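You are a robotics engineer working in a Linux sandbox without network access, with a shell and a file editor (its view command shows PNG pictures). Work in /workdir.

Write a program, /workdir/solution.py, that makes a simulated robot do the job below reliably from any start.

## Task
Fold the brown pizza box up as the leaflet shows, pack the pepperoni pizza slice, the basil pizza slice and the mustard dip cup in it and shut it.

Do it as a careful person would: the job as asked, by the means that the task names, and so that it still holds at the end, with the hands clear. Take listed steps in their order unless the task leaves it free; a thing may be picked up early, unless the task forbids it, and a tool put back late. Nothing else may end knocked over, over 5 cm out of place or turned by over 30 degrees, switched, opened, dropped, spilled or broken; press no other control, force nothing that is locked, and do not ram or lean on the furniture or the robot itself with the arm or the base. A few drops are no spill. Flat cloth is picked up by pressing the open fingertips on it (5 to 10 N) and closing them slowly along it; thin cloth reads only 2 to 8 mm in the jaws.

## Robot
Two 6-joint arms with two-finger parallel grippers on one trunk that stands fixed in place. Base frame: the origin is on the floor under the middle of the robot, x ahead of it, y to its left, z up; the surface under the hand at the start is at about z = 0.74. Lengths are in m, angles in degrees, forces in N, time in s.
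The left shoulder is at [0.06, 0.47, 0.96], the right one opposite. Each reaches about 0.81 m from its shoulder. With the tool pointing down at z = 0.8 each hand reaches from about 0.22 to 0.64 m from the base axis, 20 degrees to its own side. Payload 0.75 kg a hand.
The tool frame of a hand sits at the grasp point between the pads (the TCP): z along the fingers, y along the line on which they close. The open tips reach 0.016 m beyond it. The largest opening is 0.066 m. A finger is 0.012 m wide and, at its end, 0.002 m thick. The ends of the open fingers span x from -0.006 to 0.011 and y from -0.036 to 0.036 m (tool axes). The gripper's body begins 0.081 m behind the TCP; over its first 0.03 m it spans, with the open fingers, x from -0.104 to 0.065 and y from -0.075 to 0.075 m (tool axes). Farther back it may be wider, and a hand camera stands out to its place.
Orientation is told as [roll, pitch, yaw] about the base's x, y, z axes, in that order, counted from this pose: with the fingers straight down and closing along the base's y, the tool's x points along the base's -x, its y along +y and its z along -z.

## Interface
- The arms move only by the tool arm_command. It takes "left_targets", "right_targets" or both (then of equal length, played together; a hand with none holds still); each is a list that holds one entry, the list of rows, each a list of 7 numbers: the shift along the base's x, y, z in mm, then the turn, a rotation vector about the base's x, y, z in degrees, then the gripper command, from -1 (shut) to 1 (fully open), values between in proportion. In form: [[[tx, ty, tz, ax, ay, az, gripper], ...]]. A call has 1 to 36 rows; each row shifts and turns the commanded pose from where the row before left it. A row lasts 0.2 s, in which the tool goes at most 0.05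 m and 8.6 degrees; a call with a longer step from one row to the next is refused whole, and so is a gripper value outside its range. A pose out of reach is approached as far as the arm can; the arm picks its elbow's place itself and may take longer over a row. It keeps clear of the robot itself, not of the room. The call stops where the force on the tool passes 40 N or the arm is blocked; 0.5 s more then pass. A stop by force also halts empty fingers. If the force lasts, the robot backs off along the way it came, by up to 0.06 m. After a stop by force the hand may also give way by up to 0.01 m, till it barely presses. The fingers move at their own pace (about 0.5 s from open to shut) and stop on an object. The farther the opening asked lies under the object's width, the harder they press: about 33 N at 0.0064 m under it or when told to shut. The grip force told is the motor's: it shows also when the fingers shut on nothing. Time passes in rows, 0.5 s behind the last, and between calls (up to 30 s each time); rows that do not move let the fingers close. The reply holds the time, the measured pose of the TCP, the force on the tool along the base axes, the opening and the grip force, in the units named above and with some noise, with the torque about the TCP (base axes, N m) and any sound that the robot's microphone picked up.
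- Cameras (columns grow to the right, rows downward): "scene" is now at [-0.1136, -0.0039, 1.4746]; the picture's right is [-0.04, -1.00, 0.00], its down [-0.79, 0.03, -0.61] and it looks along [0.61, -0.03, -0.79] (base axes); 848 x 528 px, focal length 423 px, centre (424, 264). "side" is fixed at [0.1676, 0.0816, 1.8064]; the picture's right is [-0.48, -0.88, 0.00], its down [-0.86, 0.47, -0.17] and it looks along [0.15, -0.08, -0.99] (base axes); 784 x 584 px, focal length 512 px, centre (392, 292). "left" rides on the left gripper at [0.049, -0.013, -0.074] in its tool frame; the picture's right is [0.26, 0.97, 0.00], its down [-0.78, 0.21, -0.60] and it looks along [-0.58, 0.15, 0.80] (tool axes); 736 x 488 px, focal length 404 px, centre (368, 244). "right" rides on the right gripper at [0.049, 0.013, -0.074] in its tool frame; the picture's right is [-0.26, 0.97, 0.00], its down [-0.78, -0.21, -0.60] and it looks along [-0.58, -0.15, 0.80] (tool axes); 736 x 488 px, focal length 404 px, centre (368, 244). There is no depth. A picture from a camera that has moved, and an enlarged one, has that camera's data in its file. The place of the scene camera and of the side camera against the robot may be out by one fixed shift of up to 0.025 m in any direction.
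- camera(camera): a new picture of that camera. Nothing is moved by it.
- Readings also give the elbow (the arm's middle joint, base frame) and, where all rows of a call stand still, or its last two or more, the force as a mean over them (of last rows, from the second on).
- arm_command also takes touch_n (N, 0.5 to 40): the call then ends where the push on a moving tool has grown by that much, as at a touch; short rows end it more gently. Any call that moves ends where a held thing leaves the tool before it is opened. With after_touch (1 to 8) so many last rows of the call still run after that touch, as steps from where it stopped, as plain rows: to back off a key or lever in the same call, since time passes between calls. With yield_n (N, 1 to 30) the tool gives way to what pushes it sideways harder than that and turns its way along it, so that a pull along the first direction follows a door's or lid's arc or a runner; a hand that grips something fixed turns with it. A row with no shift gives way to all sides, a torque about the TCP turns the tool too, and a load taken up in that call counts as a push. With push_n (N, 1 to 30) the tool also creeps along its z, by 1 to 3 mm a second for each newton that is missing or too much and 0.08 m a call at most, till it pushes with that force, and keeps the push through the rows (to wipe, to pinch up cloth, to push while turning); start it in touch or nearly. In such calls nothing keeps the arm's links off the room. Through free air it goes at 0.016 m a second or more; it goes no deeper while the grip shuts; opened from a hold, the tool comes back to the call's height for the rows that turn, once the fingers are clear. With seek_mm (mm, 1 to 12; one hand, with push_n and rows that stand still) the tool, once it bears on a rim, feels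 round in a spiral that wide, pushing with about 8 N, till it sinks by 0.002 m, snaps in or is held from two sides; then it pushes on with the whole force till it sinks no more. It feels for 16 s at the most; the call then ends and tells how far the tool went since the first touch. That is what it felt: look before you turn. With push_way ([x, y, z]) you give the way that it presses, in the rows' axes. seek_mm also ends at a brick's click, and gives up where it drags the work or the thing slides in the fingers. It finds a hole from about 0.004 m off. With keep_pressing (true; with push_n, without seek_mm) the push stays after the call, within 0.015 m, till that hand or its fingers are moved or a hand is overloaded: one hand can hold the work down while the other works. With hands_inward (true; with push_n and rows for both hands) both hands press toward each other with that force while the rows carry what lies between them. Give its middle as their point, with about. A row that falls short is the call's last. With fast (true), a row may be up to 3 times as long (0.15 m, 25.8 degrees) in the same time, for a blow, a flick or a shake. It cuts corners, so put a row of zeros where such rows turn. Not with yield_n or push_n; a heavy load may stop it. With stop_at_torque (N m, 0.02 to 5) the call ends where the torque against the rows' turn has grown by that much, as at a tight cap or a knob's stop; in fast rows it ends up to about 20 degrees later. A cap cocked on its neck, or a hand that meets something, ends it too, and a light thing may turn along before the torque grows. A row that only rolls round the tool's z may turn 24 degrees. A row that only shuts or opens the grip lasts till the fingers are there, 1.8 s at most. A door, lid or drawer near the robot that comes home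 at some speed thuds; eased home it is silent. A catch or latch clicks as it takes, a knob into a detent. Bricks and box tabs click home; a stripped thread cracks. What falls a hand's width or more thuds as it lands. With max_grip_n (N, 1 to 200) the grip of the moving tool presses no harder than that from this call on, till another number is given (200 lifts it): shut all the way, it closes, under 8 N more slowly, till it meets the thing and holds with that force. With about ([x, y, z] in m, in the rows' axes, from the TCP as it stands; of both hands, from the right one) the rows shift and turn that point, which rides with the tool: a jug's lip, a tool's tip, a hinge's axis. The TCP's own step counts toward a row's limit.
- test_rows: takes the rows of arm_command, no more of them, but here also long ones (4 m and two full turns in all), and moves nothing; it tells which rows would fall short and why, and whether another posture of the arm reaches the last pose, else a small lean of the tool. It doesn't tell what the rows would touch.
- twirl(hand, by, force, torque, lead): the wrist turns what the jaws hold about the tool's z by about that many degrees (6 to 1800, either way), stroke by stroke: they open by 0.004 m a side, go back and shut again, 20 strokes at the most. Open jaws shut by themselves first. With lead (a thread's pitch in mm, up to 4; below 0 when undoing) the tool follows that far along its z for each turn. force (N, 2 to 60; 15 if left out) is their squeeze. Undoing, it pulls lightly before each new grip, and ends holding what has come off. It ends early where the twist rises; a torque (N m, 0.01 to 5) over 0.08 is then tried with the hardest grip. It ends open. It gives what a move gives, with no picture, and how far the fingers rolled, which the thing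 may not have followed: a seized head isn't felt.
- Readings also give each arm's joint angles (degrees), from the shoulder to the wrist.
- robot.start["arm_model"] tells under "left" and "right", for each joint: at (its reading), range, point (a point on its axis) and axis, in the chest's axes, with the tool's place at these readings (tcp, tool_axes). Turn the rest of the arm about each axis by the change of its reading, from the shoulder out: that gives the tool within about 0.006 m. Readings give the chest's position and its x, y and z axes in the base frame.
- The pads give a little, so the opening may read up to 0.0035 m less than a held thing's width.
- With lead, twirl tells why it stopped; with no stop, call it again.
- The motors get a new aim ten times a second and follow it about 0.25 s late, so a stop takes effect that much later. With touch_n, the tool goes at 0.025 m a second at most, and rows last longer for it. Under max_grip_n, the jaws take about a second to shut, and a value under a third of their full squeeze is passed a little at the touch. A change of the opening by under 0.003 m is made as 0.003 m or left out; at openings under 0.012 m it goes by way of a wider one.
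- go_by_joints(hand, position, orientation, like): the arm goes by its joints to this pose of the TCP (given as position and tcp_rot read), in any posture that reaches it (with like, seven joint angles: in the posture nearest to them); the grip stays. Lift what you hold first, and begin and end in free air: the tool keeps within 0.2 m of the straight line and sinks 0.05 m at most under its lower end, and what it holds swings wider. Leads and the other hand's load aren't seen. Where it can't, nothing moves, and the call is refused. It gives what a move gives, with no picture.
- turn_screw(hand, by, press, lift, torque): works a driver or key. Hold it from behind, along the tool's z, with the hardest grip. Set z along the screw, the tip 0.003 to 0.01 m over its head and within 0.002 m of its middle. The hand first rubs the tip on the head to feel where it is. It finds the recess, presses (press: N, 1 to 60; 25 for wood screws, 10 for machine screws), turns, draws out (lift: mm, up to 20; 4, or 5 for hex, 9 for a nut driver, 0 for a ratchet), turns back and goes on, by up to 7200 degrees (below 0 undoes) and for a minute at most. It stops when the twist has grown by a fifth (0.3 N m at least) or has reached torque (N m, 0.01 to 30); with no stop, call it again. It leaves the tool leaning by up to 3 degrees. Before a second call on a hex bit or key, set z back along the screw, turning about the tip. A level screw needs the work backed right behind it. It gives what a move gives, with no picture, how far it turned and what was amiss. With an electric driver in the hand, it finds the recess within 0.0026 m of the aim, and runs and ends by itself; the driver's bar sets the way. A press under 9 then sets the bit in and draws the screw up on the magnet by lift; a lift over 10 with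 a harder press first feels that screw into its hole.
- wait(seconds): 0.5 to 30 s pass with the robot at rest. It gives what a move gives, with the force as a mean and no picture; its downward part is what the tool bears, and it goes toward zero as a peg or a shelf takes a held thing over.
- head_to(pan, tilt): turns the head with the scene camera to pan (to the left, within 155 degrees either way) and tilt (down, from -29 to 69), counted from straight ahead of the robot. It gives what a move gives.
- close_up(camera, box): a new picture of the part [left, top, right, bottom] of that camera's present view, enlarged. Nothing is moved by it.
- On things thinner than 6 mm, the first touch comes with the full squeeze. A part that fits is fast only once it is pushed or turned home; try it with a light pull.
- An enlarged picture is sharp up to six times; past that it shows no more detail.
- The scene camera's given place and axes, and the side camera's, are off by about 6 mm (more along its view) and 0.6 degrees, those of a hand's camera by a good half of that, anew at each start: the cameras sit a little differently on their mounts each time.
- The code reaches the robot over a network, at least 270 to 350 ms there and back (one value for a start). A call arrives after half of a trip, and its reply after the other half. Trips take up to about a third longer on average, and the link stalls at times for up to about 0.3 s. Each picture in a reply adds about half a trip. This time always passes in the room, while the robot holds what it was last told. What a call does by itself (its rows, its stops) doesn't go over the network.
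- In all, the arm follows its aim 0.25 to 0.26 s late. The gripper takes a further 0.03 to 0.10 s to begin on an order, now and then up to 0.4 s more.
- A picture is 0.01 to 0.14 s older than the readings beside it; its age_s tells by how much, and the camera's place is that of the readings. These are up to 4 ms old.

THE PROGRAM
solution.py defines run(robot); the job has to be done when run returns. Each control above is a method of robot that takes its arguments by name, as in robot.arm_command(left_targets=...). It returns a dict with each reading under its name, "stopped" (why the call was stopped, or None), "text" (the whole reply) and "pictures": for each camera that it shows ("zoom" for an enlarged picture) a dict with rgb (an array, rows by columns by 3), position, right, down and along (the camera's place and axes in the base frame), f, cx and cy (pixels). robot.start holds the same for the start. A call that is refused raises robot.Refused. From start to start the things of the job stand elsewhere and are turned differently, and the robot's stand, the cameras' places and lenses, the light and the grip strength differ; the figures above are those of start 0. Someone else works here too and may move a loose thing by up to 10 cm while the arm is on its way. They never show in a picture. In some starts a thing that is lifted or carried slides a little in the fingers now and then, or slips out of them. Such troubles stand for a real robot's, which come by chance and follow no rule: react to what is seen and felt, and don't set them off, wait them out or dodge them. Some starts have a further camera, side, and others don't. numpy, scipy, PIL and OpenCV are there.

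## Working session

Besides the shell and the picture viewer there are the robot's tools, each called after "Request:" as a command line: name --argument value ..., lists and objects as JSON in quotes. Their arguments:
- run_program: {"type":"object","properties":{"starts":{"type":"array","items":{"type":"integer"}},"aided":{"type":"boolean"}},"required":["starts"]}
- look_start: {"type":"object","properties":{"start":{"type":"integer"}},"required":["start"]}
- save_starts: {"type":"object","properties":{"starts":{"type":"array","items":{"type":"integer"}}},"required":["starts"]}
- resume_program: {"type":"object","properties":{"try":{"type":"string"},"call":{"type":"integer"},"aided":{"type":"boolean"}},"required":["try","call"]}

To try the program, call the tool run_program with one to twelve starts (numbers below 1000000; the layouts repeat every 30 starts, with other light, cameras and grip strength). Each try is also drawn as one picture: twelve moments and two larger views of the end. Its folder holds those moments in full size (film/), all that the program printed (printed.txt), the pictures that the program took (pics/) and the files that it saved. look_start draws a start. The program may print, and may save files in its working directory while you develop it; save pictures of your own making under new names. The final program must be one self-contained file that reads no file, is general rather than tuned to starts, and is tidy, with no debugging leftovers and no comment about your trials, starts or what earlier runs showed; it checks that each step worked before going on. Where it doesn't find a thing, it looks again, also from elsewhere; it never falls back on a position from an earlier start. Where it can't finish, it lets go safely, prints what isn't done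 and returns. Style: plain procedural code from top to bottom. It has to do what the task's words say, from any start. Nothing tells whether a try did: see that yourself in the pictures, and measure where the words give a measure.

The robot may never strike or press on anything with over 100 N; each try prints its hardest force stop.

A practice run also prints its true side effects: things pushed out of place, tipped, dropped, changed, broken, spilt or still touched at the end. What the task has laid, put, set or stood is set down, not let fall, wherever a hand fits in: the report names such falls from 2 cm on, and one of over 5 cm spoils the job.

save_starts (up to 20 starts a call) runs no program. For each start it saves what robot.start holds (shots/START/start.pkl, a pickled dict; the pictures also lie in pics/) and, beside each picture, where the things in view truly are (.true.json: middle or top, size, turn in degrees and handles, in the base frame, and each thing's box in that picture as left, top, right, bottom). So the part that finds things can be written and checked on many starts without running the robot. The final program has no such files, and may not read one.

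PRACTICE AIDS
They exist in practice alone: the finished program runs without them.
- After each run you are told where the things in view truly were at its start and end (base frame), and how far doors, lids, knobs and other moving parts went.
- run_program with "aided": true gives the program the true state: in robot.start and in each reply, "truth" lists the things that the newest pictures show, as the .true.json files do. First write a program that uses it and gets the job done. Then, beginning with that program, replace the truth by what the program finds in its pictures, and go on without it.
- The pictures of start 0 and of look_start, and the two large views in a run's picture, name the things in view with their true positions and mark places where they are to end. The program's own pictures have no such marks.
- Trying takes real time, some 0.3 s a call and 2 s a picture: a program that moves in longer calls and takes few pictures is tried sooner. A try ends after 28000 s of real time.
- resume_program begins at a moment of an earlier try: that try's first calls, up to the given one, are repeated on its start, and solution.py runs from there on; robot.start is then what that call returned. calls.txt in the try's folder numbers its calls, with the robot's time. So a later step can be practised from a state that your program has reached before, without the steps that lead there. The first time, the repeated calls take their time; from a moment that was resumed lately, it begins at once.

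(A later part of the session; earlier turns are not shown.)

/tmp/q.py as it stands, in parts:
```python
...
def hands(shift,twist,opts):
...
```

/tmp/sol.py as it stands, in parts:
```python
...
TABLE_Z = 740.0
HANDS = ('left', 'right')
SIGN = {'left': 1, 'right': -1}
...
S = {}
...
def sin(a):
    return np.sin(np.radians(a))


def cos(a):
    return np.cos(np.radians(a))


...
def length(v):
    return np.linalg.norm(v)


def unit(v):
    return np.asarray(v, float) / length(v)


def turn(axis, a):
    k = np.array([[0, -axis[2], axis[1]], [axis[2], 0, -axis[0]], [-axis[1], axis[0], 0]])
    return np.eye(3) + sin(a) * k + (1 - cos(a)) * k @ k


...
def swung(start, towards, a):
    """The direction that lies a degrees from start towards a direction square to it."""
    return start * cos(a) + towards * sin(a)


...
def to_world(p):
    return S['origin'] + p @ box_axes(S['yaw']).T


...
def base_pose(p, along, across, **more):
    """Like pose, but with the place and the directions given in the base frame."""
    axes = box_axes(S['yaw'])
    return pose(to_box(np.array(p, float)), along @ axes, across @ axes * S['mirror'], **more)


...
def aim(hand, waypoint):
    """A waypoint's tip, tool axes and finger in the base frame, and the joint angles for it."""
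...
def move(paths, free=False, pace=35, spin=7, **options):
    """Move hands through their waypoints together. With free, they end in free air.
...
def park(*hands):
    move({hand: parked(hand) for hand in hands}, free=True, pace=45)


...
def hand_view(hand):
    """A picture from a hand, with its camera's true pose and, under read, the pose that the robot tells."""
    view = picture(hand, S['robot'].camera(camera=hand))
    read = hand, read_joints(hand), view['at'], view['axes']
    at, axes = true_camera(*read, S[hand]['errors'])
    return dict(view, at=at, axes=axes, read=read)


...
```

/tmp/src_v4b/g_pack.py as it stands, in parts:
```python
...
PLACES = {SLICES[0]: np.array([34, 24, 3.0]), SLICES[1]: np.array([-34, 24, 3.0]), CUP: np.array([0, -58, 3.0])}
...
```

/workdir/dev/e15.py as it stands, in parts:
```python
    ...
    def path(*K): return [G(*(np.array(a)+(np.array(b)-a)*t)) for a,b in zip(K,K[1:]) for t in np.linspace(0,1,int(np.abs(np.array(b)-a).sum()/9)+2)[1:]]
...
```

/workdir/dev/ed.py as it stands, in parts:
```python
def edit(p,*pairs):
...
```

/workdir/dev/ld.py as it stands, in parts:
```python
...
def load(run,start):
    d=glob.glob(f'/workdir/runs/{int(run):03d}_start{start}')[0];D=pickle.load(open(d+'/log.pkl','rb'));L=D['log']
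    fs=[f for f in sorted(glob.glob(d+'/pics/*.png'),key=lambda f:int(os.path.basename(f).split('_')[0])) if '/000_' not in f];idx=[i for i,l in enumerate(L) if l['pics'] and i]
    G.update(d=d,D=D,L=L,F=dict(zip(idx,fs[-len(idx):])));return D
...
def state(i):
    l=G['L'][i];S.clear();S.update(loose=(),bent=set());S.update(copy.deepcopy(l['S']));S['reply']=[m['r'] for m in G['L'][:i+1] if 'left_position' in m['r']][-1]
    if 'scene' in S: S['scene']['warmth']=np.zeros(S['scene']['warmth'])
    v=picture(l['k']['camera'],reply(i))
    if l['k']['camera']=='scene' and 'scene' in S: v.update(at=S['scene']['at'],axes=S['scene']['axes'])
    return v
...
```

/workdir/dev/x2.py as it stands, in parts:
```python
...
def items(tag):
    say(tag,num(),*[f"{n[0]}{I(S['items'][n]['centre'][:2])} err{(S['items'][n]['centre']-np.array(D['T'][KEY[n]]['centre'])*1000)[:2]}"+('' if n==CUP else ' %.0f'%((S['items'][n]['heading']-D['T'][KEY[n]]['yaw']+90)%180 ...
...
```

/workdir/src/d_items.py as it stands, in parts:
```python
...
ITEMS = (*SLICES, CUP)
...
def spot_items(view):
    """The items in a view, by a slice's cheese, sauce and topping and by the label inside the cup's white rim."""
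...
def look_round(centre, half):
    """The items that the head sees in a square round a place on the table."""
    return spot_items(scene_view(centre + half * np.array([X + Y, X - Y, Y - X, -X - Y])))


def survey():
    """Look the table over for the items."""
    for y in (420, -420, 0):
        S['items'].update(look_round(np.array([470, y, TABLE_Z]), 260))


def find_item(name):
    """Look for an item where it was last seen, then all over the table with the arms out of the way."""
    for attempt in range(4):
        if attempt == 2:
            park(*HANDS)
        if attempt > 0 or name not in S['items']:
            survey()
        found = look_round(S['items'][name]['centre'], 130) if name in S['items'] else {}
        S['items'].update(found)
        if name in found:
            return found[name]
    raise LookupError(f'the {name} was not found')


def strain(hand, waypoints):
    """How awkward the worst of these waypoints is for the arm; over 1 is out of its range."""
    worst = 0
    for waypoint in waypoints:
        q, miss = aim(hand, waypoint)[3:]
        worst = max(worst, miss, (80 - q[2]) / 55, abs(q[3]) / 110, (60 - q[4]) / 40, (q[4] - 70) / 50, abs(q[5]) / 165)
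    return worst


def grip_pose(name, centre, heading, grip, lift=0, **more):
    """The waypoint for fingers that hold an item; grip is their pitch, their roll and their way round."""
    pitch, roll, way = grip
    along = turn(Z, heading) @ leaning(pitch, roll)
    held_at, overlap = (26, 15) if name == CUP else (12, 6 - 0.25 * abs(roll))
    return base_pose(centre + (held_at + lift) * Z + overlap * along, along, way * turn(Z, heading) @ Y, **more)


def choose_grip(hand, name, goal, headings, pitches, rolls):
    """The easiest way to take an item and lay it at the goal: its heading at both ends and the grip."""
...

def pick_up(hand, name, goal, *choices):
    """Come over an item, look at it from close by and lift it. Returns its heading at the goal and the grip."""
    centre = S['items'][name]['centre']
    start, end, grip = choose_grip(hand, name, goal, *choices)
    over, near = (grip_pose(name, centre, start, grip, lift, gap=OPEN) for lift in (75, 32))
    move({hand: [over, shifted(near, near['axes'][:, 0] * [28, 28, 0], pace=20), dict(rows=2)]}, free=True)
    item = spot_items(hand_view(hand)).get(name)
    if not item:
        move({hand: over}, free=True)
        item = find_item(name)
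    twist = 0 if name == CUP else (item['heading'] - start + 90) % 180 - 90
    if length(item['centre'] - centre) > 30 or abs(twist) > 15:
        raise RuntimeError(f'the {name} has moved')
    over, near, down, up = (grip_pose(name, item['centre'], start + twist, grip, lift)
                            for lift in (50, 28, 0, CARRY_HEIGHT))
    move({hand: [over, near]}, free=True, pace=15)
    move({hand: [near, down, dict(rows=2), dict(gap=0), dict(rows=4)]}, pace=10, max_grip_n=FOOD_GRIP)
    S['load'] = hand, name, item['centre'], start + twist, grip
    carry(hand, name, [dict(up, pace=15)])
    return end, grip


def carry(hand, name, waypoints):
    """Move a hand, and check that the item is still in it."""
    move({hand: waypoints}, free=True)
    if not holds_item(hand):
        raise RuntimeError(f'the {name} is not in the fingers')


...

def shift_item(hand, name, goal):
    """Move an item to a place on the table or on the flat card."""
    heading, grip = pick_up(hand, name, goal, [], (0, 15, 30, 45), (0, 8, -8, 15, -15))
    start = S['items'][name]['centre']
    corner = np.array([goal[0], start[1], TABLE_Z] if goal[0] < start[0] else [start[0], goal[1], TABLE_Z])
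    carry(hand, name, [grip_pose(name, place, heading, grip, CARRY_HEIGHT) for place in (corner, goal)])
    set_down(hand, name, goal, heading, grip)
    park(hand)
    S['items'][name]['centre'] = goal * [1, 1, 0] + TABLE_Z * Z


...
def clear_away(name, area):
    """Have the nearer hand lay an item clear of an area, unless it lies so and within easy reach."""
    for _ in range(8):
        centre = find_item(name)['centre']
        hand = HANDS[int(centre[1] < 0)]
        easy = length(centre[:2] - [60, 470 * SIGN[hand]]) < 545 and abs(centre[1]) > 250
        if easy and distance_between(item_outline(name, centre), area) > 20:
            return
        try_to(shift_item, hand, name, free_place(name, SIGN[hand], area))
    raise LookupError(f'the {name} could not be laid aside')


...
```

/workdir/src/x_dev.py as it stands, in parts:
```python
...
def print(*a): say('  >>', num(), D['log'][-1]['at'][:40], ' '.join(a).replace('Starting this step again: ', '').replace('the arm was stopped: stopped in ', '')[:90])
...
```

```bash
cd /workdir && cat src/e_box.py src/g_pack.py; cat mk mkr; cat /tmp/e.py | head
```

```text
# ---------------------------------------------------------------- keeping track of the box, holding and moving it

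SIDES = {'near': -1, 'far': 1}
HOME = (370, 15)
CARD_GRIP = 15
FULL_GRIP = 200


def station(side):
    """Where the box has to lie for work on its near or its far side; y counts towards the front hand."""
    return (max(395, S['table edge'] + 160), 40) if side == 'near' else (max(345, S['table edge'] + 70), 100)


def work_area():
    """The corners of the part of the table that the card and the fingers use while folding."""
    return np.array([(x + dx, (y + dy) * S['mirror'], TABLE_Z) for x, y in (station('near'), station('far'), HOME)
                     for dx, dy in ((-150, 215), (150, 215), (-150, -340), (150, -340), (-70, -410), (70, -410))])


def card_mask(view, folds):
    return silhouette([project(view, to_world(points)) for points in card_points(folds)], view['warmth'].shape) > 0


def scan_fold(view, name):
    """Set a fold to the angle whose silhouette covers most card and least table, or else keep it."""
    evidence = (view['warmth'] > WARM).astype(int) - (view['warmth'] < COLD)
    scores = {a: evidence[card_mask(view, dict(S['folds'], **{name: a}))].sum() - 3 * abs(a - S['folds'][name])
              for a in [S['folds'][name], *range(-40 * ('ear' in name), 110, 5)]}
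    S['folds'][name] = max(scores, key=scores.get)


def fit_box(view, hinges):
    """Fit the box's place and the named folds to a view. Returns how many edge points agree, and the fit."""
    x, _, count = fit_card(view, [10, 10, FIXED, FIXED, FIXED, 3] + [8] * len(hinges), hinges)
    S['origin'], S['yaw'] = S['origin'] + x[:3] * [1, 1, 0], S['yaw'] + x[5]
    S['folds'].update({name: S['folds'][name] + a for name, a in zip(hinges, x[6:])})
    return count, S['origin'], S['yaw'], dict(S['folds'])


def locate(*hinges):
    """Measure where the box lies and how far the named panels stand. Returns how far it has moved.

    Where the model doesn't fit, the panels in work are measured too and the table is searched. A panel that the
    fingers have bent is taken to stand otherwise than expected only where that fits clearly better.
    """
    origin, yaw, folds, ends = S['origin'], S['yaw'], dict(S['folds']), to_world(np.array([-100 * Y, 100 * Y]))
    more = (*[name for name in S['loose'] if name not in hinges], *hinges)
    lead = 5 if S['bent'] & set(hinges[-1:]) else -10
    for search, names in ((False, hinges), (False, more), (True, hinges), (True, more)):
        if search:
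            _, S['origin'], S['yaw'] = search_card(scene_view(), yaw + np.arange(-45, 46, 3))
        view = card_view()
        expected = fit_box(view, names)
        for name in names:
            scan_fold(view, name)
        scanned = fit_box(view, names)
        count, S['origin'], S['yaw'], S['folds'] = scanned if scanned[0] > expected[0] + lead else expected
        if count > 50 and (view['warmth'][card_mask(view, S['folds'])] < COLD).mean() < 0.05:
            return max(map(length, to_world(np.array([-100 * Y, 100 * Y])) - ends))
        S.update(origin=origin, yaw=yaw, folds=dict(folds))
    raise RuntimeError('the box was not found')


def confirm_place(*hinges):
    """Check that the box still lies where it was last seen."""
    if locate(*hinges) > 10:
        raise RuntimeError('the box has moved')


def grounded(waypoint):
    """The waypoint raised so that the fingertip's lower corner lies at its height."""
    return shifted(waypoint, 6 * abs(waypoint['axes'][2, 0]) * Z)


def pressing(spot, bearing, lean, way=1):
    """Both open fingertips on the card, with the hand leaning towards a bearing from X."""
    back = swung(X, Y, bearing)
    return grounded(pose([*spot, 3], swung(-Z, -back, lean), way * np.sign(back[1]) * np.cross(back, Z), gap=OPEN))


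def press(waypoints, force):
    """Come over the card, see that it hasn't moved, and press it down with each of these hands."""
    move({hand: [shifted(w, 110 * Z), shifted(w, 20 * Z)] for hand, w in waypoints.items()}, free=True)
    confirm_place()
    move({hand: [shifted(w, 12 * Z), shifted(w, 4 * Z, pace=4), shifted(w, -Z, pace=3),
                 shifted(w, -Z, force=-force * Z, rows=2)] for hand, w in waypoints.items()})


def hold(role, spot, force, way=1):
    """Hold the box's floor down with one hand, so that the other can work."""
    press({S[role]: pressing(spot, 90 if role == 'front hand' else -90, 29, way)}, force)
    S['holder'] = S[role], force
    locate()


def work(hand, waypoints, rows=2, **options):
    """Move a hand by so many rows a waypoint while the holding hand braces against its push."""
    holder, force = S['holder']
    waypoints = [dict(dict(rows=rows), **waypoint) for waypoint in waypoints]
    braces = [dict(force=w.get('force', Z) * [-0.5, -0.5, 0] - force * Z, rows=w['rows']) for w in waypoints]
    move({hand: waypoints, holder: braces}, pace=99, **options)


def let_go():
    """Ease off, lift the hands clear and park them; a holding hand goes last."""
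    holder, S['holder'] = S['holder'] and S['holder'][0], None
    for hands in ([hand for hand in HANDS if hand != holder], [holder] if holder else []):
        if hands:
            move({hand: [dict(shift=Z, rows=2, gap=max(S[hand]['gap'], 30)),
                         dict(shift=max(0, 130 - tip(hand)[2]) * Z, pace=25), dict(parked(hand), pace=45)]
                  for hand in hands}, free=True)


def try_to(step, *arguments):
    """Do a step and pass on its verdict; where it goes wrong, say why and free the hands."""
    try:
        return step(*arguments)
    except (RuntimeError, S['robot'].Refused) as trouble:
        print(f'Starting this step again: {trouble}.')
        free_hands()


def free_hands():
    """Set down what is held and park both hands."""
    for _ in range(3):
        try:
            put_back()
            return let_go()
        except (RuntimeError, S['robot'].Refused) as trouble:
            print(f'While freeing the hands: {trouble}.')


def dragged(waypoint, shift, twist):
    """Where a waypoint on the card gets to when the card is turned and shifted."""
    step = turn(Z, twist)
    return dict(waypoint, p=step @ waypoint['p'] + shift, axes=step @ waypoint['axes'])


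def drag(shift, twist):
    """Slide and turn the card a little, with a hand on its floor and one on its lid.

    One hand alone can't turn it; that hand slides it to its place, or outward to where the other reaches it too.
    """
    spots = {S['front hand']: [20] + [120, 170] * int(S['folds']['far front ear'] < 20),
             S['lid hand']: [-200, -250, -300]}
    waypoints = {}
    for hand, ys in spots.items():
        side = 1 if hand == S['front hand'] else -1
        options = [pressing((0, y), side * bearing, lean)
                   for lean, bearing in ((12, 90), (25, 90), (25, 125), (36, 125), (12, 65), (12, 115)) for y in ys]
        costs = [max(0.75, strain(hand, [w, dragged(w, shift, twist), shifted(w, 110 * Z)]))
                 + (to_world(w['p'])[0] < S['table edge'] + 40) for w in options]
        if min(costs) < 1:
            waypoints[hand] = options[np.argmin(costs)]
    if not waypoints:
        raise RuntimeError('the box is out of reach')
    if len(waypoints) == 1:
        shift, twist = 60 * X @ box_axes(S['yaw']) if length(shift) < 20 and abs(twist) > 8 else shift, 0
    corners = np.concatenate(card_points(S['folds']), 1)[0]
    swept = to_world(np.r_[corners, corners @ turn(Z, twist).T + shift])
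    for name, item in list(S['items'].items()):
        if distance_between(item_outline(name, item['centre']), swept) < 15:
            clear_away(name, np.r_[swept, work_area()])
    press(waypoints, 9)
    paths = {}
    for hand, waypoint in waypoints.items():
        start = placed(waypoint, tip(hand) - Z)
        lead = dragged(start, shift, twist)['p'] - start['p']
        force = 4.5 * lead / max(5, length(lead)) - 9 * Z
        paths[hand] = [dict(dragged(start, t * shift, t * twist), force=force, rows=4) for t in (0.25, 0.5, 0.75, 1)]
    move(paths)
    ends = {hand: placed(path[-1], tip(hand), rows=2) for hand, path in paths.items()}
    move({hand: [dict(end, force=-9 * Z), dict(end, force=0 * Z)] for hand, end in ends.items()})
    S['origin'], S['yaw'] = to_world(shift), S['yaw'] + twist * S['mirror']


def tow(shift, twist):
    """Slide and turn the box a little, holding it by its locked front wall."""
    hand = S['front hand']
    grip = min((pose([0, 95.5, 33], -Z, way * Y) for way in (1, -1)),
               key=lambda w: strain(hand, [w, dragged(w, shift, twist)]))
    move({hand: [shifted(grip, 110 * Z, gap=50), shifted(grip, 40 * Z)]}, free=True)
    confirm_place()
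    move({hand: [dict(grip, pace=15), dict(gap=0), dict(rows=4)]}, max_grip_n=CARD_GRIP)
    move({hand: [dragged(grip, t * shift, t * twist) for t in (0.25, 0.5, 0.75, 1)] + [dict(gap=40, rows=3)]}, pace=12)
    S['origin'], S['yaw'] = to_world(shift), S['yaw'] + twist * S['mirror']


def bring(x, y):
    """Bring the box to a place where the hands reach what is to be done."""
    goal = np.array([x, y * S['mirror'], TABLE_Z])
    for attempt in range(7):
        locate()
        distance = length(goal - S['origin'])
        if distance < 10 + 2 * attempt and abs(S['yaw']) < 4 + attempt:
            return
        slide = tow if S['locked'] else drag
        slide(to_box(goal) * 110 / max(110, distance), -np.clip(S['yaw'], -30, 30) * S['mirror'])
        let_go()
    raise RuntimeError('the box could not be moved into place')


# ---------------------------------------------------------------- packing and shutting

PLACES = {SLICES[0]: np.array([34, 24, 3.0]), SLICES[1]: np.array([-34, 24, 3.0]), CUP: np.array([0, -58, 3.0])}


def unpacked():
    """The items that are not seen to lie on the floor of the box, about at their places."""
    locate()
    found = look_round(S['origin'], 150)
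    S['items'].update(found)
    return [name for name in ITEMS
            if name not in found or np.abs(to_box(found[name]['centre']) - PLACES[name]).max() > 15]


def pack(name):
    """Carry an item low to the front wall, lift it over and set it down in its place."""
    hand = S['front hand']
    bring(*HOME)
    inside = np.abs(to_box(find_item(name)['centre'])).max() < 100
    if not inside:
        fetch(name, work_area())
    heading, grip = pick_up(hand, name, to_world(PLACES[name]), [S['yaw'] + 90, S['yaw'] - 90], (0, 15), (0,))
    gate = PLACES[name] * [1, 0, 0] + 175 * Y
    if not inside:
        carry(hand, name, [grip_pose(name, to_world(gate), heading, grip, CARRY_HEIGHT)])
    confirm_place()
    over = grip_pose(name, to_world(PLACES[name]), heading, grip, CARRY_HEIGHT if inside else WALL_CLEARANCE - 3)
    carry(hand, name, [over] if inside else [grip_pose(name, to_world(gate), heading, grip, WALL_CLEARANCE), over])
    set_down(hand, name, to_world(PLACES[name]), heading, grip, 59)
    let_go()


def pack_items():
    """Pack the items in their order, till all are seen in their places."""
    for _ in range(8):
        missing = unpacked()
        if not missing:
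            return True
        try_to(pack, missing[0])


def shut():
    """Bring the lid over with one hand, and tuck its flap in and press it home with the other."""
    front, rear = S['front hand'], S['lid hand']
    bring(*HOME)
    anchor = pose([0, 103, 30], leaning(0, 42), Y, finger=-1, gap=4)
    move({front: [shifted(anchor, 25 * Y + 90 * Z), shifted(anchor, 15 * Y)]}, free=True)
    confirm_place('back wall', 'lid')
    move({front: [shifted(anchor, 15 * Y), dict(anchor, pace=5)]}, free=True)
    wall, lid = lid_angles()

    def behind(wall, lid, distance, clear=0, force=0, **more):
        """The rear hand's fingertip on the outside of the lid, at a distance from its hinge."""
        normal, along = rising(wall + lid + 90), leaning(0, -np.interp(wall + lid, [110, 150], [50, 34]))
        return pose(on_lid(wall, lid, distance) - (clear + 2) * normal, along, Y,
                    finger=1, force=force * normal, **more)

    def on_top(lid, distance, lean=33, clear=0, force=(0, 0), **more):
        """One of the front hand's fingertips on the lid, with the other before the flap."""
        normal = rising(180 + lid)
        return pose(on_lid(90, lid, distance) - (clear + 2) * normal, swung(normal, -rising(90 + lid), lean), Y,
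                    finger=-1, gap=44, force=np.array([0, *force]), **more)

    # The rear hand raises the back wall and brings the lid over, while the front hand keeps the box from sliding.
    if wall + lid < 70:
        distance, stages = 175, [(wall + 12, lid + 4, 165), (wall + 26, lid + 7, 140), (72, 26, 100), (82, 28, 70)]
    else:
        distance, stages = np.interp(wall + lid, [70, 125], [140, 55]), []
    stages += [stage for stage in ((90, 33, 55, 0, 1), (90, 45, 50, 0, 2)) if 90 + stage[1] > wall + lid]
    start = behind(wall, lid, distance, 28, gap=OPEN)
    move({rear: [shifted(start, 60 * (Z - Y)), shifted(start, -20 * Y), start]}, free=True)
    move({rear: [behind(wall, lid, distance - 3, 8), *[behind(*stage) for stage in stages],
                 behind(90, 55, 48, 0, 2.5, rows=3), behind(90, 63, 48, 0, 3, rows=3),
                 behind(90, 63, 48, 0, 3, gap=52, rows=3)]}, pace=12)
    # The front hand tucks the flap in behind the front wall and presses the lid home.
    move({front: [shifted(anchor, 30 * Y), shifted(anchor, 45 * Y + 130 * Z), on_top(63, 166, clear=45)]}, free=True)
    move({front: [on_top(63, 166, clear=5), on_top(68, 166), on_top(75, 166, force=(0, -1))]}, pace=10)
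    move({front: [on_top(*stage, force=force, rows=4) for *stage, force in (
        (75, 155, (-2, -1)), (75, 146, (-4, -1)), (78, 146, (-4, -1)), (81, 146, (-4, -1.5)),
        (82, 153, 20, (-1, -2)), (84, 156, 5, (0, -2)), (89, 156, -5, (0, -2)), (91, 156, -8, (0, -4)))]})
    pause(12)
    move({rear: [dict(rows=2), dict(shift=10 * Z - 15 * Y, pace=5), dict(shift=80 * Z - 60 * Y)]}, free=True)
    move({front: [dict(rows=2), dict(shift=20 * Z, pace=4)]}, free=True)
    let_go()
    pause(5)
    S['folds'].update({'back wall': 90, 'lid': 90, 'flap': 90})
    locate('lid')
    scan_fold(card_view(), 'lid')
    return S['folds']['lid'] > 86


#!/bin/bash
cd /workdir; cat src/[a-w]_*.py src/x_dev.py "$@" > solution.py
#!/usr/bin/env python3
# mkr RUN START STEP [LAST] [extra.py]: build a solution that resumes at a step
import sys,glob,pickle,zlib,base64,subprocess
run,start,step=map(int,sys.argv[1:4]);last=int(sys.argv[4]) if len(sys.argv)>4 else 99
d=glob.glob(f'/workdir/runs/{run:03d}_start{start}*')[0];ck=pickle.load(open(d+'/log.pkl','rb'))['ck'][step]
open('/tmp/res.py','w').write(f"FIRST,LAST,BLOB={step},{last},{base64.b64encode(zlib.compress(pickle.dumps(ck)))!r}\n")
subprocess.run(['/workdir/mk','/tmp/res.py',*sys.argv[5:]]);print('try',d.split('/')[-1],'call',ck[0])
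TRIES=5
```

```bash
cd /workdir && python - <<'E'
import sys;sys.path.insert(0,'dev');from ed import edit
edit('d_items.py',('''def survey():
    """Look the table over for the items."""
    for y in (420, -420, 0):
        S['items'].update(look_round(np.array([470, y, TABLE_Z]), 260))
''','''def survey(*names):
    """Look the table's near part over for the items, and its far part too if a named one isn't there."""
    found = {}
    for x in (470, 720):
        for y in (0, -420, 420):
            found = {**look_round(np.array([x, y, TABLE_Z]), 260), **found}
        if all(name in found for name in names):
            break
    S['items'].update(found)
'''),('''    """Look for an item where it was last seen, then all over the table with the arms out of the way."""
    for attempt in range(4):
        if attempt == 2:
            park(*HANDS)
        if attempt > 0 or name not in S['items']:
            survey()
        found = look_round(S['items'][name]['centre'], 130) if name in S['items'] else {}
        S['items'].update(found)
        if name in found:
            return found[name]
''','''    """Look for an item where it was last seen, then all over the table, and at last from the hands."""
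    for attempt in range(6):
        if attempt == 2:
            park(*HANDS)
        if attempt > 3:
            found = spot_items(hand_view(HANDS[attempt - 4]))
        else:
            if attempt > 0 or name not in S['items']:
                survey(name)
            found = look_round(S['items'][name]['centre'], 130) if name in S['items'] else {}
        S['items'].update(found)
        if name in found:
            return found[name]
'''))
edit('h_run.py',("    survey()\n","    survey(*ITEMS)\n"))
E
cat > /tmp/reach.py <<'E'
import sys;sys.path.insert(0,'dev');from ld import *
load(100,24);L=G['L'];i=[i for i,l in enumerate(L) if l['pics'] and i>70][0];state(i)
print(S['mirror'])
for y in (150,250,320,450,600):
  for hd in (-19,30,60,90,120):
    row=[]
    for x in (700,735,770,800,835):
        S['items']['basil slice']=dict(centre=np.array([x,y,740.]),heading=hd)
        try: r=choose_grip('left','basil slice',np.array([520,480,740.]),[],(0,15,30,45),(0,8,-8,15,-15));row.append(str(r[2]))
        except RuntimeError: row.append('--')
    print(y,hd,*[f'{r:14}' for r in row])
E
python /tmp/reach.py
python - <<'E'
import glob,json,numpy as np
out=[]
for f in sorted(glob.glob('/workdir/shots/*/pics/*scene*.true.json'))[:1]: print(f,open(f).read()[:600])
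E
```

```text
1
150 -19 --             (45, -15, -1)  --             --             --            
150 30 --             --             --             --             --            
150 60 --             --             --             --             --            
150 90 --             --             --             --             --            
150 120 (45, 8, 1)     --             --             --             --            
250 -19 (30, -15, -1)  (45, -15, -1)  (45, -15, 1)   --             --            
250 30 (45, 0, -1)    --             --             --             --            
250 60 --             --             --             --             --            
250 90 --             --             --             --             --            
250 120 (45, 0, 1)     (45, 8, 1)     --             --             --            
320 -19 (30, -8, -1)   (30, -8, -1)   (45, -15, -1)  --             --            
320 30 (15, -15, -1)  (45, 0, -1)    --             --             --            
320 60 (15, -15, -1)  --             --             --             --            
320 90 (15, 15, 1)    --             --             --             --            
320 120 (30, 0, 1)     (45, 8, 1)     --             --             --            
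450 -19 (15, 0, -1)    (30, -8, -1)   (45, -15, -1)  --             --            
450 30 (15, 0, 1)     (45, 8, -1)    (45, 0, -1)    --             --            
450 60 (15, -8, 1)    (30, -15, 1)   --             --             --            
450 90 (0, 15, -1)    --             --             --             --            
450 120 (30, 0, 1)     (45, 8, 1)     --             --             --            
600 -19 (15, 8, -1)    (45, -15, -1)  --             --             --            
600 30 (15, -8, -1)   (45, 8, -1)    (45, 8, 1)     --             --            
600 60 (30, 0, 1)     (45, -8, 1)    --             --             --            
600 90 (15, -15, 1)   --             --             --             --            
600 120 (15, 15, -1)   --             --             --             --            
/workdir/shots/0/pics/000_scene.true.json {"time_s": 0.0, "things": [{"name": "brown pizza box", "centre": [0.387, 0.065, 0.741], "size": [0.188, 0.198, 0.003], "yaw": 176.0, "tilt": 0, "foot_top_z": [0.74, 0.743], "box": [330, 255, 434, 334]}, {"name": "pepperoni pizza slice", "centre": [0.351, 0.388, 0.75], "size": [0.105, 0.052, 0.02], "yaw": -86.0, "tilt": 0, "foot_top_z": [0.74, 0.76], "box": [192, 296, 252, 327]}, {"name": "brown pizza box inside", "top": [0.386, 0.063, 0.743], "size": [0.161, 0.161], "yaw": 176.0}, {"name": "basil pizza slice", "centre": [0.444, 0.413, 0.75], "size": [0.105, 0.052, 0.02], "yaw": 85.0, "tilt": 0
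```

```bash
cd /workdir && python - <<'E'
import glob,json,numpy as np,re,os
rows={}
for s in range(20):
    T={}
    for f in glob.glob(f'shots/{s}/pics/*.true.json'):
        for t in json.load(open(f))['things']: T[t['name']]=t
    rows[s]=[(n[:5],*T[n]['centre'][:2],T[n]['yaw']) for n in ('brown pizza box','pepperoni pizza slice','basil pizza slice','mustard dip cup') if n in T]
for s,r in rows.items(): print(s,*[f'{n} {x:.2f} {y:5.2f} {w:5.0f} d{np.hypot(x-.06,abs(y)-.47):.2f} |' for n,x,y,w in r])
E
ls runs | tail -20; ls runs/098_start20; grep -c . runs/098_start20/printed.txt
```

```text
0 brown 0.39  0.07   176 d0.52 | peppe 0.35  0.39   -86 d0.30 | basil 0.44  0.41    85 d0.39 | musta 0.51 -0.39   157 d0.45 |
1 brown 0.46  0.09   166 d0.55 | peppe 0.44  0.40  -123 d0.38 | basil 0.59  0.36   -77 d0.55 | musta 0.52 -0.46   115 d0.46 |
2 brown 0.45  0.12  -179 d0.52 | peppe 0.33  0.36    17 d0.29 | basil 0.58  0.39   -21 d0.53 | musta 0.62 -0.37   -42 d0.56 |
3 brown 0.44 -0.09    28 d0.54 | peppe 0.45  0.36   146 d0.41 | basil 0.66  0.38   179 d0.61 | musta 0.50 -0.41  -117 d0.44 |
4 brown 0.43  0.04   173 d0.57 | peppe 0.61  0.31   -76 d0.57 | basil 0.48  0.37   163 d0.44 | musta 0.52 -0.40   120 d0.47 |
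5 brown 0.44  0.09  -174 d0.54 | peppe 0.39  0.40   167 d0.33 | basil 0.61  0.33    -5 d0.56 | musta 0.54 -0.43   -41 d0.49 |
6 brown 0.44 -0.04    15 d0.57 | peppe 0.33  0.44   -89 d0.27 | basil 0.58  0.39   105 d0.53 | musta 0.44 -0.45   173 d0.38 |
7 brown 0.47  0.12   167 d0.54 | peppe 0.42  0.44  -107 d0.36 | basil 0.68  0.48  -128 d0.62 | musta 0.50 -0.36    20 d0.45 |
8 brown 0.38  0.02   171 d0.55 | peppe 0.36  0.42    42 d0.30 | basil 0.58  0.31   153 d0.54 | musta 0.41 -0.42    79 d0.35 |
9 brown 0.43  0.10  -179 d0.53 | peppe 0.40  0.39   125 d0.35 | basil 0.64  0.39    27 d0.59 | musta 0.39 -0.34  -127 d0.36 |
10 brown 0.40  0.02   165 d0.56 | peppe 0.47  0.39  -121 d0.41 | basil 0.63  0.34  -136 d0.59 | musta 0.51 -0.44   101 d0.45 |
11 brown 0.45  0.22   161 d0.46 | peppe 0.38  0.50   116 d0.32 | basil 0.62  0.43  -111 d0.56 | musta 0.35 -0.42    40 d0.30 |
12 brown 0.41  0.08   156 d0.53 | peppe 0.34  0.40   -96 d0.29 | basil 0.60  0.33   -58 d0.56 | musta 0.35 -0.41    28 d0.29 |
13 brown 0.48 -0.01  -167 d0.63 | peppe 0.35  0.39    34 d0.31 | basil 0.66  0.30   169 d0.62 | musta 0.44 -0.44   -78 d0.38 |
14 brown 0.44  0.12   169 d0.52 | peppe 0.50  0.50  -166 d0.44 | basil 0.53  0.36   162 d0.48 | musta 0.53 -0.38     8 d0.48 |
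15 brown 0.47  0.10  -172 d0.55 | peppe 0.46  0.38    99 d0.41 | basil 0.58  0.36   161 d0.53 | musta 0.47 -0.45   -68 d0.41 |
16 brown 0.38  0.13  -177 d0.47 | peppe 0.42  0.47   -64 d0.36 | basil 0.59  0.38   135 d0.53 | musta 0.41 -0.35  -141 d0.37 |
17 brown 0.45  0.09   178 d0.54 | peppe 0.36  0.40   159 d0.31 | basil 0.59  0.35  -129 d0.54 | musta 0.47 -0.46   130 d0.41 |
18 brown 0.43  0.04   161 d0.57 | peppe 0.51  0.31     3 d0.48 | basil 0.68  0.40   -68 d0.62 | musta 0.54 -0.36    24 d0.49 |
19 brown 0.36  0.14  -172 d0.45 | peppe 0.36  0.48  -178 d0.30 | basil 0.51  0.43   -50 d0.45 | musta 0.35 -0.31  -129 d0.33 |
096_start240
096_start241
096_start244
096_start246
096_start248
097_start244
098_start20
098_start21
098_start22
098_start23
098_start24
099_start24
100_start23
100_start24
100_start54
101_start25
101_start26
101_start27
101_start28
101_start29
calls.txt
film
film.png
pics
printed.txt
solution.py
1
```

Request:
save_starts --starts '[20,21,22,23,24,25,26,27,28,29]'

```text
shots/20: start.pkl, pics/000_scene.true.json, pics/000_right.true.json, pics/000_left.true.json, pics/000_side.true.json
shots/21: start.pkl, pics/000_scene.true.json, pics/000_right.true.json, pics/000_left.true.json, pics/000_side.true.json
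shots/22: start.pkl, pics/000_scene.true.json, pics/000_right.true.json, pics/000_left.true.json, pics/000_side.true.json
shots/23: start.pkl, pics/000_scene.true.json, pics/000_right.true.json, pics/000_left.true.json, pics/000_side.true.json
shots/24: start.pkl, pics/000_scene.true.json, pics/000_right.true.json, pics/000_left.true.json, pics/000_side.true.json
shots/25: start.pkl, pics/000_scene.true.json, pics/000_right.true.json, pics/000_left.true.json, pics/000_side.true.json
shots/26: start.pkl, pics/000_scene.true.json, pics/000_right.true.json, pics/000_left.true.json, pics/000_side.true.json
shots/27: start.pkl, pics/000_scene.true.json, pics/000_right.true.json, pics/000_left.true.json, pics/000_side.true.json
shots/28: start.pkl, pics/000_scene.true.json, pics/000_right.true.json, pics/000_left.true.json, pics/000_side.true.json
shots/29: start.pkl, pics/000_scene.true.json, pics/000_right.true.json, pics/000_left.true.json, pics/000_side.true.json
```

```bash
cd /workdir && cat > /tmp/st.py <<'E'
import sys;sys.path.insert(0,'dev');from ld import *
import json
load(100,24);L=G['L'];i=[i for i,l in enumerate(L) if l['pics'] and i>70][0];state(i)
P=[]
for s in range(30):
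    T={}
    for f in glob.glob(f'shots/{s}/pics/*.true.json'):
        for t in json.load(open(f))['things']: T[t['name']]=t
    r=[(n[:5],*T[n]['centre'][:2],T[n]['yaw']) for n in ('brown pizza box','pepperoni pizza slice','basil pizza slice','mustard dip cup') if n in T]
    if s>=20: print(s,*[f'{n} {x:.2f} {y:5.2f} {w:5.0f} d{np.hypot(x-.06,abs(y)-.47):.2f} |' for n,x,y,w in r])
    P.append(r[2][1:3])
# share of headings without a grip at the basil slice's places
def ok(x,y,hd):
    S['items']['basil slice']=dict(centre=np.array([x,y,740.]),heading=hd)
    try: choose_grip('left','basil slice',np.array([520,480,740.]),[],(0,15,30,45),(0,8,-8,15,-15));return 1
    except RuntimeError: return 0
for x,y in P:
    if np.hypot(x-.06,y-.47)>0.58: print(x,y,round(np.hypot(x-.06,y-.47),3),[ok(x*1000,y*1000,h) for h in range(0,180,15)])
E
python /tmp/st.py
```

```text
20 brown 0.48  0.03  -178 d0.61 | peppe 0.39  0.40  -162 d0.33 | basil 0.58  0.33    33 d0.54 | musta 0.61 -0.38   -25 d0.56 |
21 brown 0.44  0.20  -168 d0.47 | peppe 0.36  0.44     9 d0.30 | basil 0.55  0.51  -127 d0.49 | musta 0.38 -0.26    10 d0.38 |
22 brown 0.44  0.05  -175 d0.57 | peppe 0.41  0.31   -10 d0.39 | basil 0.56  0.35   150 d0.52 | musta 0.40 -0.40  -101 d0.35 |
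23 brown 0.36  0.00   166 d0.56 | peppe 0.37  0.34  -151 d0.34 | basil 0.51  0.33    89 d0.47 | musta 0.56 -0.42    81 d0.50 |
24 brown 0.42  0.04   147 d0.56 | peppe 0.39  0.44    94 d0.33 | basil 0.50  0.39     1 d0.44 | musta 0.39 -0.40   148 d0.34 |
25 brown 0.40  0.09   161 d0.51 | peppe 0.40  0.37    53 d0.36 | basil 0.55  0.34    36 d0.50 | musta 0.55 -0.41  -106 d0.50 |
26 brown 0.46  0.16  -176 d0.50 | peppe 0.35  0.55   118 d0.30 | basil 0.48  0.43   -41 d0.42 | musta 0.65 -0.31   -15 d0.62 |
27 brown 0.44  0.10   174 d0.53 | peppe 0.38  0.39   -12 d0.33 | basil 0.58  0.52  -111 d0.53 | musta 0.46 -0.34   101 d0.42 |
28 brown 0.47  0.01   171 d0.62 | peppe 0.38  0.31    31 d0.35 | basil 0.73  0.32   -19 d0.69 | musta 0.45 -0.51  -104 d0.39 |
29 brown 0.44  0.17   179 d0.48 | peppe 0.50  0.52    43 d0.44 | basil 0.65  0.15    94 d0.67 | musta 0.48 -0.32    16 d0.45 |
0.664 0.381 0.611 [1, 1, 1, 1, 1, 1, 1, 1, 1, 1, 1, 1]
0.681 0.48 0.621 [1, 1, 1, 1, 1, 1, 1, 1, 1, 1, 1, 1]
0.641 0.388 0.587 [1, 1, 1, 1, 1, 1, 1, 1, 1, 1, 1, 1]
0.63 0.337 0.585 [1, 1, 1, 1, 1, 1, 1, 1, 1, 1, 1, 1]
0.66 0.299 0.624 [1, 1, 1, 1, 1, 1, 1, 1, 1, 1, 1, 1]
0.681 0.401 0.625 [1, 1, 1, 1, 1, 1, 1, 1, 1, 1, 1, 1]
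0.735 0.323 0.691 [0, 1, 1, 1, 0, 0, 0, 1, 1, 1, 1, 1]
0.651 0.15 0.672 [1, 1, 1, 0, 0, 0, 1, 1, 1, 1, 1, 1]
```

```bash
cd /workdir && python - <<'E'
import sys;sys.path.insert(0,'dev');from ed import edit
edit('d_items.py',('''def pick_up(hand, name, goal, *choices):
    """Come over an item, look at it from close by and lift it. Returns its heading at the goal and the grip."""
    centre = S['items'][name]['centre']
    start, end, grip = choose_grip(hand, name, goal, *choices)
''','''def pick_up(hand, name, start, grip):
    """Come over an item that lies at this heading, look at it from close by and lift it."""
    centre = S['items'][name]['centre']
'''),('''    carry(hand, name, [dict(up, pace=15)])
    return end, grip
''','''    carry(hand, name, [dict(up, pace=15)])
'''),('''def shift_item(hand, name, goal):
    """Move an item to a place on the table or on the flat card."""
    heading, grip = pick_up(hand, name, goal, [], (0, 15, 30, 45), (0, 8, -8, 15, -15))
''','''def pull_in(hand, name):
    """Hook the shut fingers behind an item's nearer end and draw it towards the shoulder."""
    item = S['items'][name]
    inward = unit(shoulder(hand) - item['centre'])
    lengthwise, crosswise = (axis * np.sign(axis @ inward) for axis in turn(Z, item['heading']).T[:2])
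    behind = item['centre'] + 25 * lengthwise - 34 * crosswise - 15 * inward + 12 * Z
    paths = [[base_pose(behind + shift, swung(-Z, -inward, 45), way * np.cross(inward, Z), gap=6, pace=pace)
              for shift, pace in ((50 * Z + 12 * inward, 35), (20 * Z, 10), (0, 5), (75 * inward, 8),
                                  (65 * inward + 50 * Z, 10))] for way in (1, -1)]
    path = min(paths, key=lambda path: strain(hand, path))
    if strain(hand, path) > 1.2:
        raise LookupError(f'the {name} is out of reach')
    move({hand: path}, free=True)
    park(hand)


def shift_item(hand, name, goal):
    """Move an item to a place on the table or on the flat card; one that no grip reaches is only pulled in."""
    try:
        heading, _, grip = choose_grip(hand, name, goal, [], (0, 15, 30, 45), (0, 8, -8, 15, -15))
    except RuntimeError:
        return pull_in(hand, name)
    pick_up(hand, name, heading, grip)
'''),("easy = length(centre[:2] - [60, 470 * SIGN[hand]]) < 545","easy = length((centre - shoulder(hand))[:2]) < 545"),
('''def strain(hand, waypoints):''','''def shoulder(hand):
    """The place on the table's plane under a shoulder."""
    return np.array([60, 470 * SIGN[hand], TABLE_Z])


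def strain(hand, waypoints):'''))
edit('d_items.py',("length((centre - shoulder(hand))[:2]) < 545","length(centre - shoulder(hand)) < 545"))
edit('g_pack.py',('''    heading, grip = pick_up(hand, name, to_world(PLACES[name]), [S['yaw'] + 90, S['yaw'] - 90], (0, 15), (0,))
''','''    start, heading, grip = choose_grip(hand, name, to_world(PLACES[name]), S['yaw'] + np.array([90, -90]), (0, 15), (0,))
    pick_up(hand, name, start, grip)
'''))
E
sed -i "s/start, heading, grip = choose_grip(hand, name, to_world(PLACES\[name\]), S\['yaw'\] + np.array(\[90, -90\]), (0, 15), (0,))/headings = S['yaw'] + 90, S['yaw'] - 90\n    start, heading, grip = choose_grip(hand, name, to_world(PLACES[name]), headings, (0, 15), (0,))/" src/g_pack.py
sed -n 14,34p src/g_pack.py; cat src/x_dev.py
cat > /tmp/reach2.py <<'E'
import sys;sys.path.insert(0,'dev');from ld import *
load(100,24);L=G['L'];i=[i for i,l in enumerate(L) if l['pics'] and i>70][0];state(i)
sol.move=lambda *a,**k:None
def ok(d,hd):
    b=-15;c=np.array([60+d*cos(b),470+d*sin(b),740.])
    S['items']['basil slice']=dict(centre=c,heading=hd+b)
    try: choose_grip('left','basil slice',np.array([520,480,740.]),[],(0,15,30,45),(0,8,-8,15,-15));return 'G'
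    except RuntimeError:
        try: pull_in('left','basil slice');return 'p'
        except LookupError: return '-'
for d in range(660,780,15): print(d,*[ok(d,h+1) for h in range(0,180,15)])
E
python /tmp/reach2.py
```

```text
def pack(name):
    """Carry an item low to the front wall, lift it over and set it down in its place."""
    hand = S['front hand']
    bring(*HOME)
    inside = np.abs(to_box(find_item(name)['centre'])).max() < 100
    if not inside:
        fetch(name, work_area())
    headings = S['yaw'] + 90, S['yaw'] - 90
    start, heading, grip = choose_grip(hand, name, to_world(PLACES[name]), headings, (0, 15), (0,))
    pick_up(hand, name, start, grip)
    gate = PLACES[name] * [1, 0, 0] + 175 * Y
    if not inside:
        carry(hand, name, [grip_pose(name, to_world(gate), heading, grip, CARRY_HEIGHT)])
    confirm_place()
    over = grip_pose(name, to_world(PLACES[name]), heading, grip, CARRY_HEIGHT if inside else WALL_CLEARANCE - 3)
    carry(hand, name, [over] if inside else [grip_pose(name, to_world(gate), heading, grip, WALL_CLEARANCE), over])
    set_down(hand, name, to_world(PLACES[name]), heading, grip, 59)
    let_go()


# ======== development hooks
import pickle, copy, time, traceback, base64, zlib, builtins
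np.set_printoptions(suppress=True, precision=1, linewidth=220)
D = dict(log=[], T={}, fresh=[], n0=0, out=open('out.txt', 'w'), ck={})
def say(*a): D['out'].write(' '.join(map(str, a)) + '\n'); D['out'].flush()
def print(*a): say('  >>', num(), D['log'][-1]['at'][:40], ' '.join(a).replace('Starting this step again: ', '').replace('the arm was stopped: stopped in ', '')[:90])
def I(v): return '(' + ' '.join('%.0f' % x for x in v) + ')'
def short(n): return ''.join(w[0] for w in n.replace('brown pizza box', '').replace('lid left','L').replace('lid right','R').split()) or 'box'
def snap():
    s = {k: copy.deepcopy(v) for k, v in S.items() if k not in ('robot', 'reply', 'scene')}
    if 'scene' in S: s['scene'] = {k: (v if k not in ('rgb', 'warmth') else v.shape) for k, v in S['scene'].items()}
    return s
def record(name, k, r):
    D['fresh'] = []
    for t in r.get('truth', []): D['T'][short(t['name'])] = t; D['fresh'].append(short(t['name']))
    D['log'].append(dict(name=name, k={a: b for a, b in k.items() if 'targets' not in a}, r={a: b for a, b in r.items() if a not in ('pictures', 'text')},
                         at='<'.join('%s:%d' % (f.name, f.lineno) for f in traceback.extract_stack()[::-1] if f.name not in ('record', '<lambda>', 'send', 'move', 'work'))[:70],
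                         tips={h: (S[h]['finger'], S[h]['q'].copy(), S[h]['force'].copy()) for h in HANDS if h in S and 'q' in S[h]},
                         pics={c: {a: b for a, b in p.items() if a != 'rgb'} for c, p in (r.get('pictures') or {}).items()}, S=snap() if r.get('pictures') else None))
    for l in r.get('text', '').split('\n') if name in ('arm_command', 'wait') else ():
        if l and not l.startswith(('clock', 'left_', 'right_', 'left joints', 'right joints', 'chest', 'head pan', 'stops so far', 'stopped in')): say('   TXT', num(), D['log'][-1]['at'].split('<')[0], l[:64])
    return r
def num(): return '#%d' % (len(D['log']) - 1 + D['n0'])
class Proxy:
    def __init__(me, robot): me.robot = robot; me.start = record('start', {}, robot.start); me.Refused = getattr(robot, 'Refused', OSError)
    def __getattr__(me, name): return lambda **k: record(name, k, getattr(me.robot, name)(**k))
def dump(): pickle.dump({k: v for k, v in D.items() if k != 'out'}, open('log.pkl', 'wb'))
def angles(): return ' '.join('%s=%.0f' % (k, t['now']) for k, t in D['T'].items() if abs(t.get('now', 0)) > 2 and abs(t['now'] - D.setdefault('shown', {}).get(k, 0)) > 1.5 and not D['shown'].update({k: t['now']}))
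def boxerr():
    b = D['T'].get('box')
    if not b or 'floor0' not in D: return ''
    return 'err%s %.1f' % (I((S['origin'] - np.array(b['centre']) * 1000 - D['floor0'][0])[:2]), (S['yaw'] - b['yaw'] - D['floor0'][1] + 90) % 180 - 90)
def restore(robot, blob):
    n, s, reply, extra = pickle.loads(zlib.decompress(base64.b64decode(blob))); D['n0'] = n; D.update(extra)
    S.clear(); S.update(clicks=0, load=None, locked=False, bent=set(), loose=()); S.update(s); S.update(robot=robot, reply=reply); S['scene'].update({k: np.zeros(S['scene'][k]) for k in ('rgb', 'warmth')})
FIRST, LAST, BLOB = 0, 99, None
def run(robot):
    robot = Proxy(robot)
    try:
        restore(robot, BLOB) if BLOB else connect(robot)
        for number, (name, step, *arguments) in list(enumerate(STEPS))[FIRST:LAST + 2]:
            D['ck'][number] = (len(D['log']) - 1 + D['n0'], snap(), {k: v for k, v in S['reply'].items() if k not in ('pictures', 'truth', 'text')}, {k: copy.deepcopy(D[k]) for k in ('T', 'floor0', 'shown') if k in D})
            if number > LAST: break
            for k in range(TRIES):
                f0 = dict(S['folds']); ok = try_to(step, *arguments)
                if number == 0 and 'box' in D['T']: D['floor0'] = (S['origin'] - np.array(D['T']['box']['centre']) * 1000, S['yaw'] - D['T']['box']['yaw'])
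                say(number, name.replace('fold the ', '')[:18], 'ok' if ok else 'FAIL', num(), '%.0fs' % S['reply']['clock'], I([*S['origin'][:2], S['yaw']]), boxerr(),
                    '| seen', *['%s=%.0f' % (short(n), a) for n, a in S['folds'].items() if abs(a - f0[n]) > 2], '| true', angles())
                if ok: break
            else: break
    except Exception: say(traceback.format_exc()[-700:])
    say('END', num(), S['reply']['clock']); dump()
TRIES = 2
660 G G G G G G - G G G G G
675 G - G G G - - - G G G G
690 G - G G G - - - G G G G
705 G - - - - - - - - G G G
720 G - - - - - - - - G G G
735 G - - - - - - - - - G G
750 - - - - - - - - - - - -
765 - - - - - - - - - - - -
```

```bash
cd /workdir && cat > /tmp/reach3.py <<'E'
import sys;sys.path.insert(0,'dev');from ld import *
load(100,24);L=G['L'];i=[i for i,l in enumerate(L) if l['pics'] and i>70][0];state(i)
b=-15;out=np.array([cos(b),sin(b),0])
for d in (700,720,740,760,780):
  for pitch in (45,52):
    for way in (1,-1):
        w=base_pose(shoulder('left')+d*out+12*Z,swung(-Z,out,pitch),way*np.cross(out,Z),gap=6)
        q,miss=aim('left',w)[3:];print(d,pitch,way,q,round(miss,2),round(strain('left',[w]),2), 'cam up' if w['axes'][2,0]*1>0 else 'cam down')
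import pickle;m=pickle.load(open('shots/0/start.pkl','rb'))['arm_model']['left'];print(m['range'])
E
python /tmp/reach3.py
```

```text
700 45 1 [ 14.81  59.9   61.51  -0.04  13.56 175.66] 0.01 1.16 cam up
700 45 -1 [14.82 60.22 60.05 -0.13 14.8  -4.24] 0.0 1.13 cam down
700 52 1 [ 14.74  59.04  68.5   72.29  -0.1  103.3 ] 1.92 1.92 cam up
700 52 -1 [14.83 59.19 66.68 -0.89  2.2  -3.48] 0.02 1.45 cam down
720 45 1 [ 14.82  64.53  51.74  -0.07  18.7  175.7 ] 0.01 1.06 cam up
720 45 -1 [14.82 65.04 49.92 -0.1  20.11 -4.28] 0.01 1.0 cam down
720 52 1 [ 14.81  63.07  59.19  -0.03   5.71 175.65] 0.02 1.36 cam up
720 52 -1 [14.83 63.22 57.97 -0.3   6.87 -4.07] 0.01 1.33 cam down
740 45 1 [ 14.81  70.72  38.85  -0.05  25.41 175.67] 0.0 1.06 cam up
740 45 -1 [14.82 71.69 36.13 -0.08 27.25 -4.29] 0.0 0.82 cam down
740 52 1 [ 14.81  67.89  48.9   -0.07  11.19 175.69] 0.0 1.22 cam up
740 52 -1 [14.82 68.23 47.34 -0.16 12.5  -4.22] 0.0 1.19 cam down
760 45 1 [ 14.81  82.97  13.92  -0.04  37.77 175.67] 1.85 1.85 cam up
760 45 -1 [14.82 86.    7.02 -0.07 41.8  -4.31] 6.61 6.61 cam down
760 52 1 [ 14.81  74.71  34.61  -0.06  18.65 175.68] 0.0 1.06 cam up
760 52 -1 [14.82 75.57 32.01 -0.1  20.48 -4.27] 0.0 0.99 cam down
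780 45 1 [ 14.81  82.19  15.53  -0.04  36.19 175.66] 21.29 21.29 cam up
780 45 -1 [14.82 89.53  0.22 -0.06 43.75 -4.32] 22.35 22.35 cam down
780 52 1 [ 14.81  91.72   0.11  -0.05  35.59 175.67] 6.97 6.97 cam up
780 52 -1 [14.82 82.65 17.48 -0.08 27.56 -4.3 ] 10.46 10.46 cam down
[[-175.0, 175.0], [-104.0, 70.0], [0.0, 0.0], [2.0, 178.0], [-175.0, 175.0], [-105.0, 126.0], [-175.0, 175.0]]
```

```bash
cd /workdir && python - <<'E'
import sys;sys.path.insert(0,'dev');from ed import edit
edit('d_items.py',('''    paths = [[base_pose(behind + shift, swung(-Z, -inward, 45), way * np.cross(inward, Z), gap=6, pace=pace)
              for shift, pace in ((50 * Z + 12 * inward, 35), (20 * Z, 10), (0, 5), (75 * inward, 8),
                                  (65 * inward + 50 * Z, 10))] for way in (1, -1)]
    path = min(paths, key=lambda path: strain(hand, path))
    if strain(hand, path) > 1.2:
''','''    path = [min((base_pose(behind + shift, swung(-Z, -inward, lean), np.cross(inward, Z), gap=6, pace=pace)
                 for lean in range(20, 51, 3)), key=lambda waypoint: strain(hand, [waypoint]))
            for shift, pace in ((60 * Z + 12 * inward, 35), (20 * Z, 10), (0, 5), (75 * inward, 8),
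                                (65 * inward + 50 * Z, 10))]
    if strain(hand, path) > 1.15:
'''),('''        worst = max(worst, miss, (80 - q[2]) / 55, abs(q[3]) / 110, (60 - q[4]) / 40, (q[4] - 70) / 50, abs(q[5]) / 165)
''','''        worst = max(worst, miss, (q[1] - 45) / 24, (80 - q[2]) / 55, abs(q[3]) / 110,
                    (60 - q[4]) / 40, (q[4] - 70) / 50, abs(q[5]) / 165)
'''))
E
python /tmp/reach2.py
cat > /tmp/r4.py <<'E'
import sys;sys.path.insert(0,'dev');from ld import *
load(100,24);L=G['L'];i=[i for i,l in enumerate(L) if l['pics'] and i>70][0];state(i)
for c,h in (((735,323),-19),((651,150),94),((681,480),-128),((681,401),-68)):
    S['items']['basil slice']=dict(centre=np.array([*c,740.]),heading=h)
    s,e,g=choose_grip('left','basil slice',np.array([520,480,740.]),[],(0,15,30,45),(0,8,-8,15,-15))
    print(c,s,g,[aim('left',grip_pose('basil slice',np.array([*c,740.]),s,g,l))[3].round() for l in (0,75)])
E
python /tmp/r4.py
```

```text
660 G p G G G p p G G G G G
675 G p G p G p p p G G G G
690 G p p p p p p p p G G G
705 G p p p p p - p p G G G
720 G p p p - - - - - p G G
735 p p p - - - - - - - p p
750 p - - - - - - - - - - p
765 - - - - - - - - - - - -
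(735, 323) 161 (45, -15, -1) [array([  6.,  62.,  58.,  49.,  26., -59.]), array([  6.,  53.,  59.,  40.,  31., -49.])]
(651, 150) 94 (30, 15, 1) [array([ 22.,  65.,  46.,  27.,  47., 100.]), array([ 22.,  58.,  45.,  25.,  54., 105.])]
(681, 480) -128 (15, 0, 1) [array([   3.,   65.,   40.,  -13.,   67., -125.]), array([   3.,   60.,   36.,  -13.,   76., -127.])]
(681, 401) 112 (30, 0, 1) [array([-3., 66., 43., 32., 64., 93.]), array([-3., 59., 42., 30., 71., 97.])]
```

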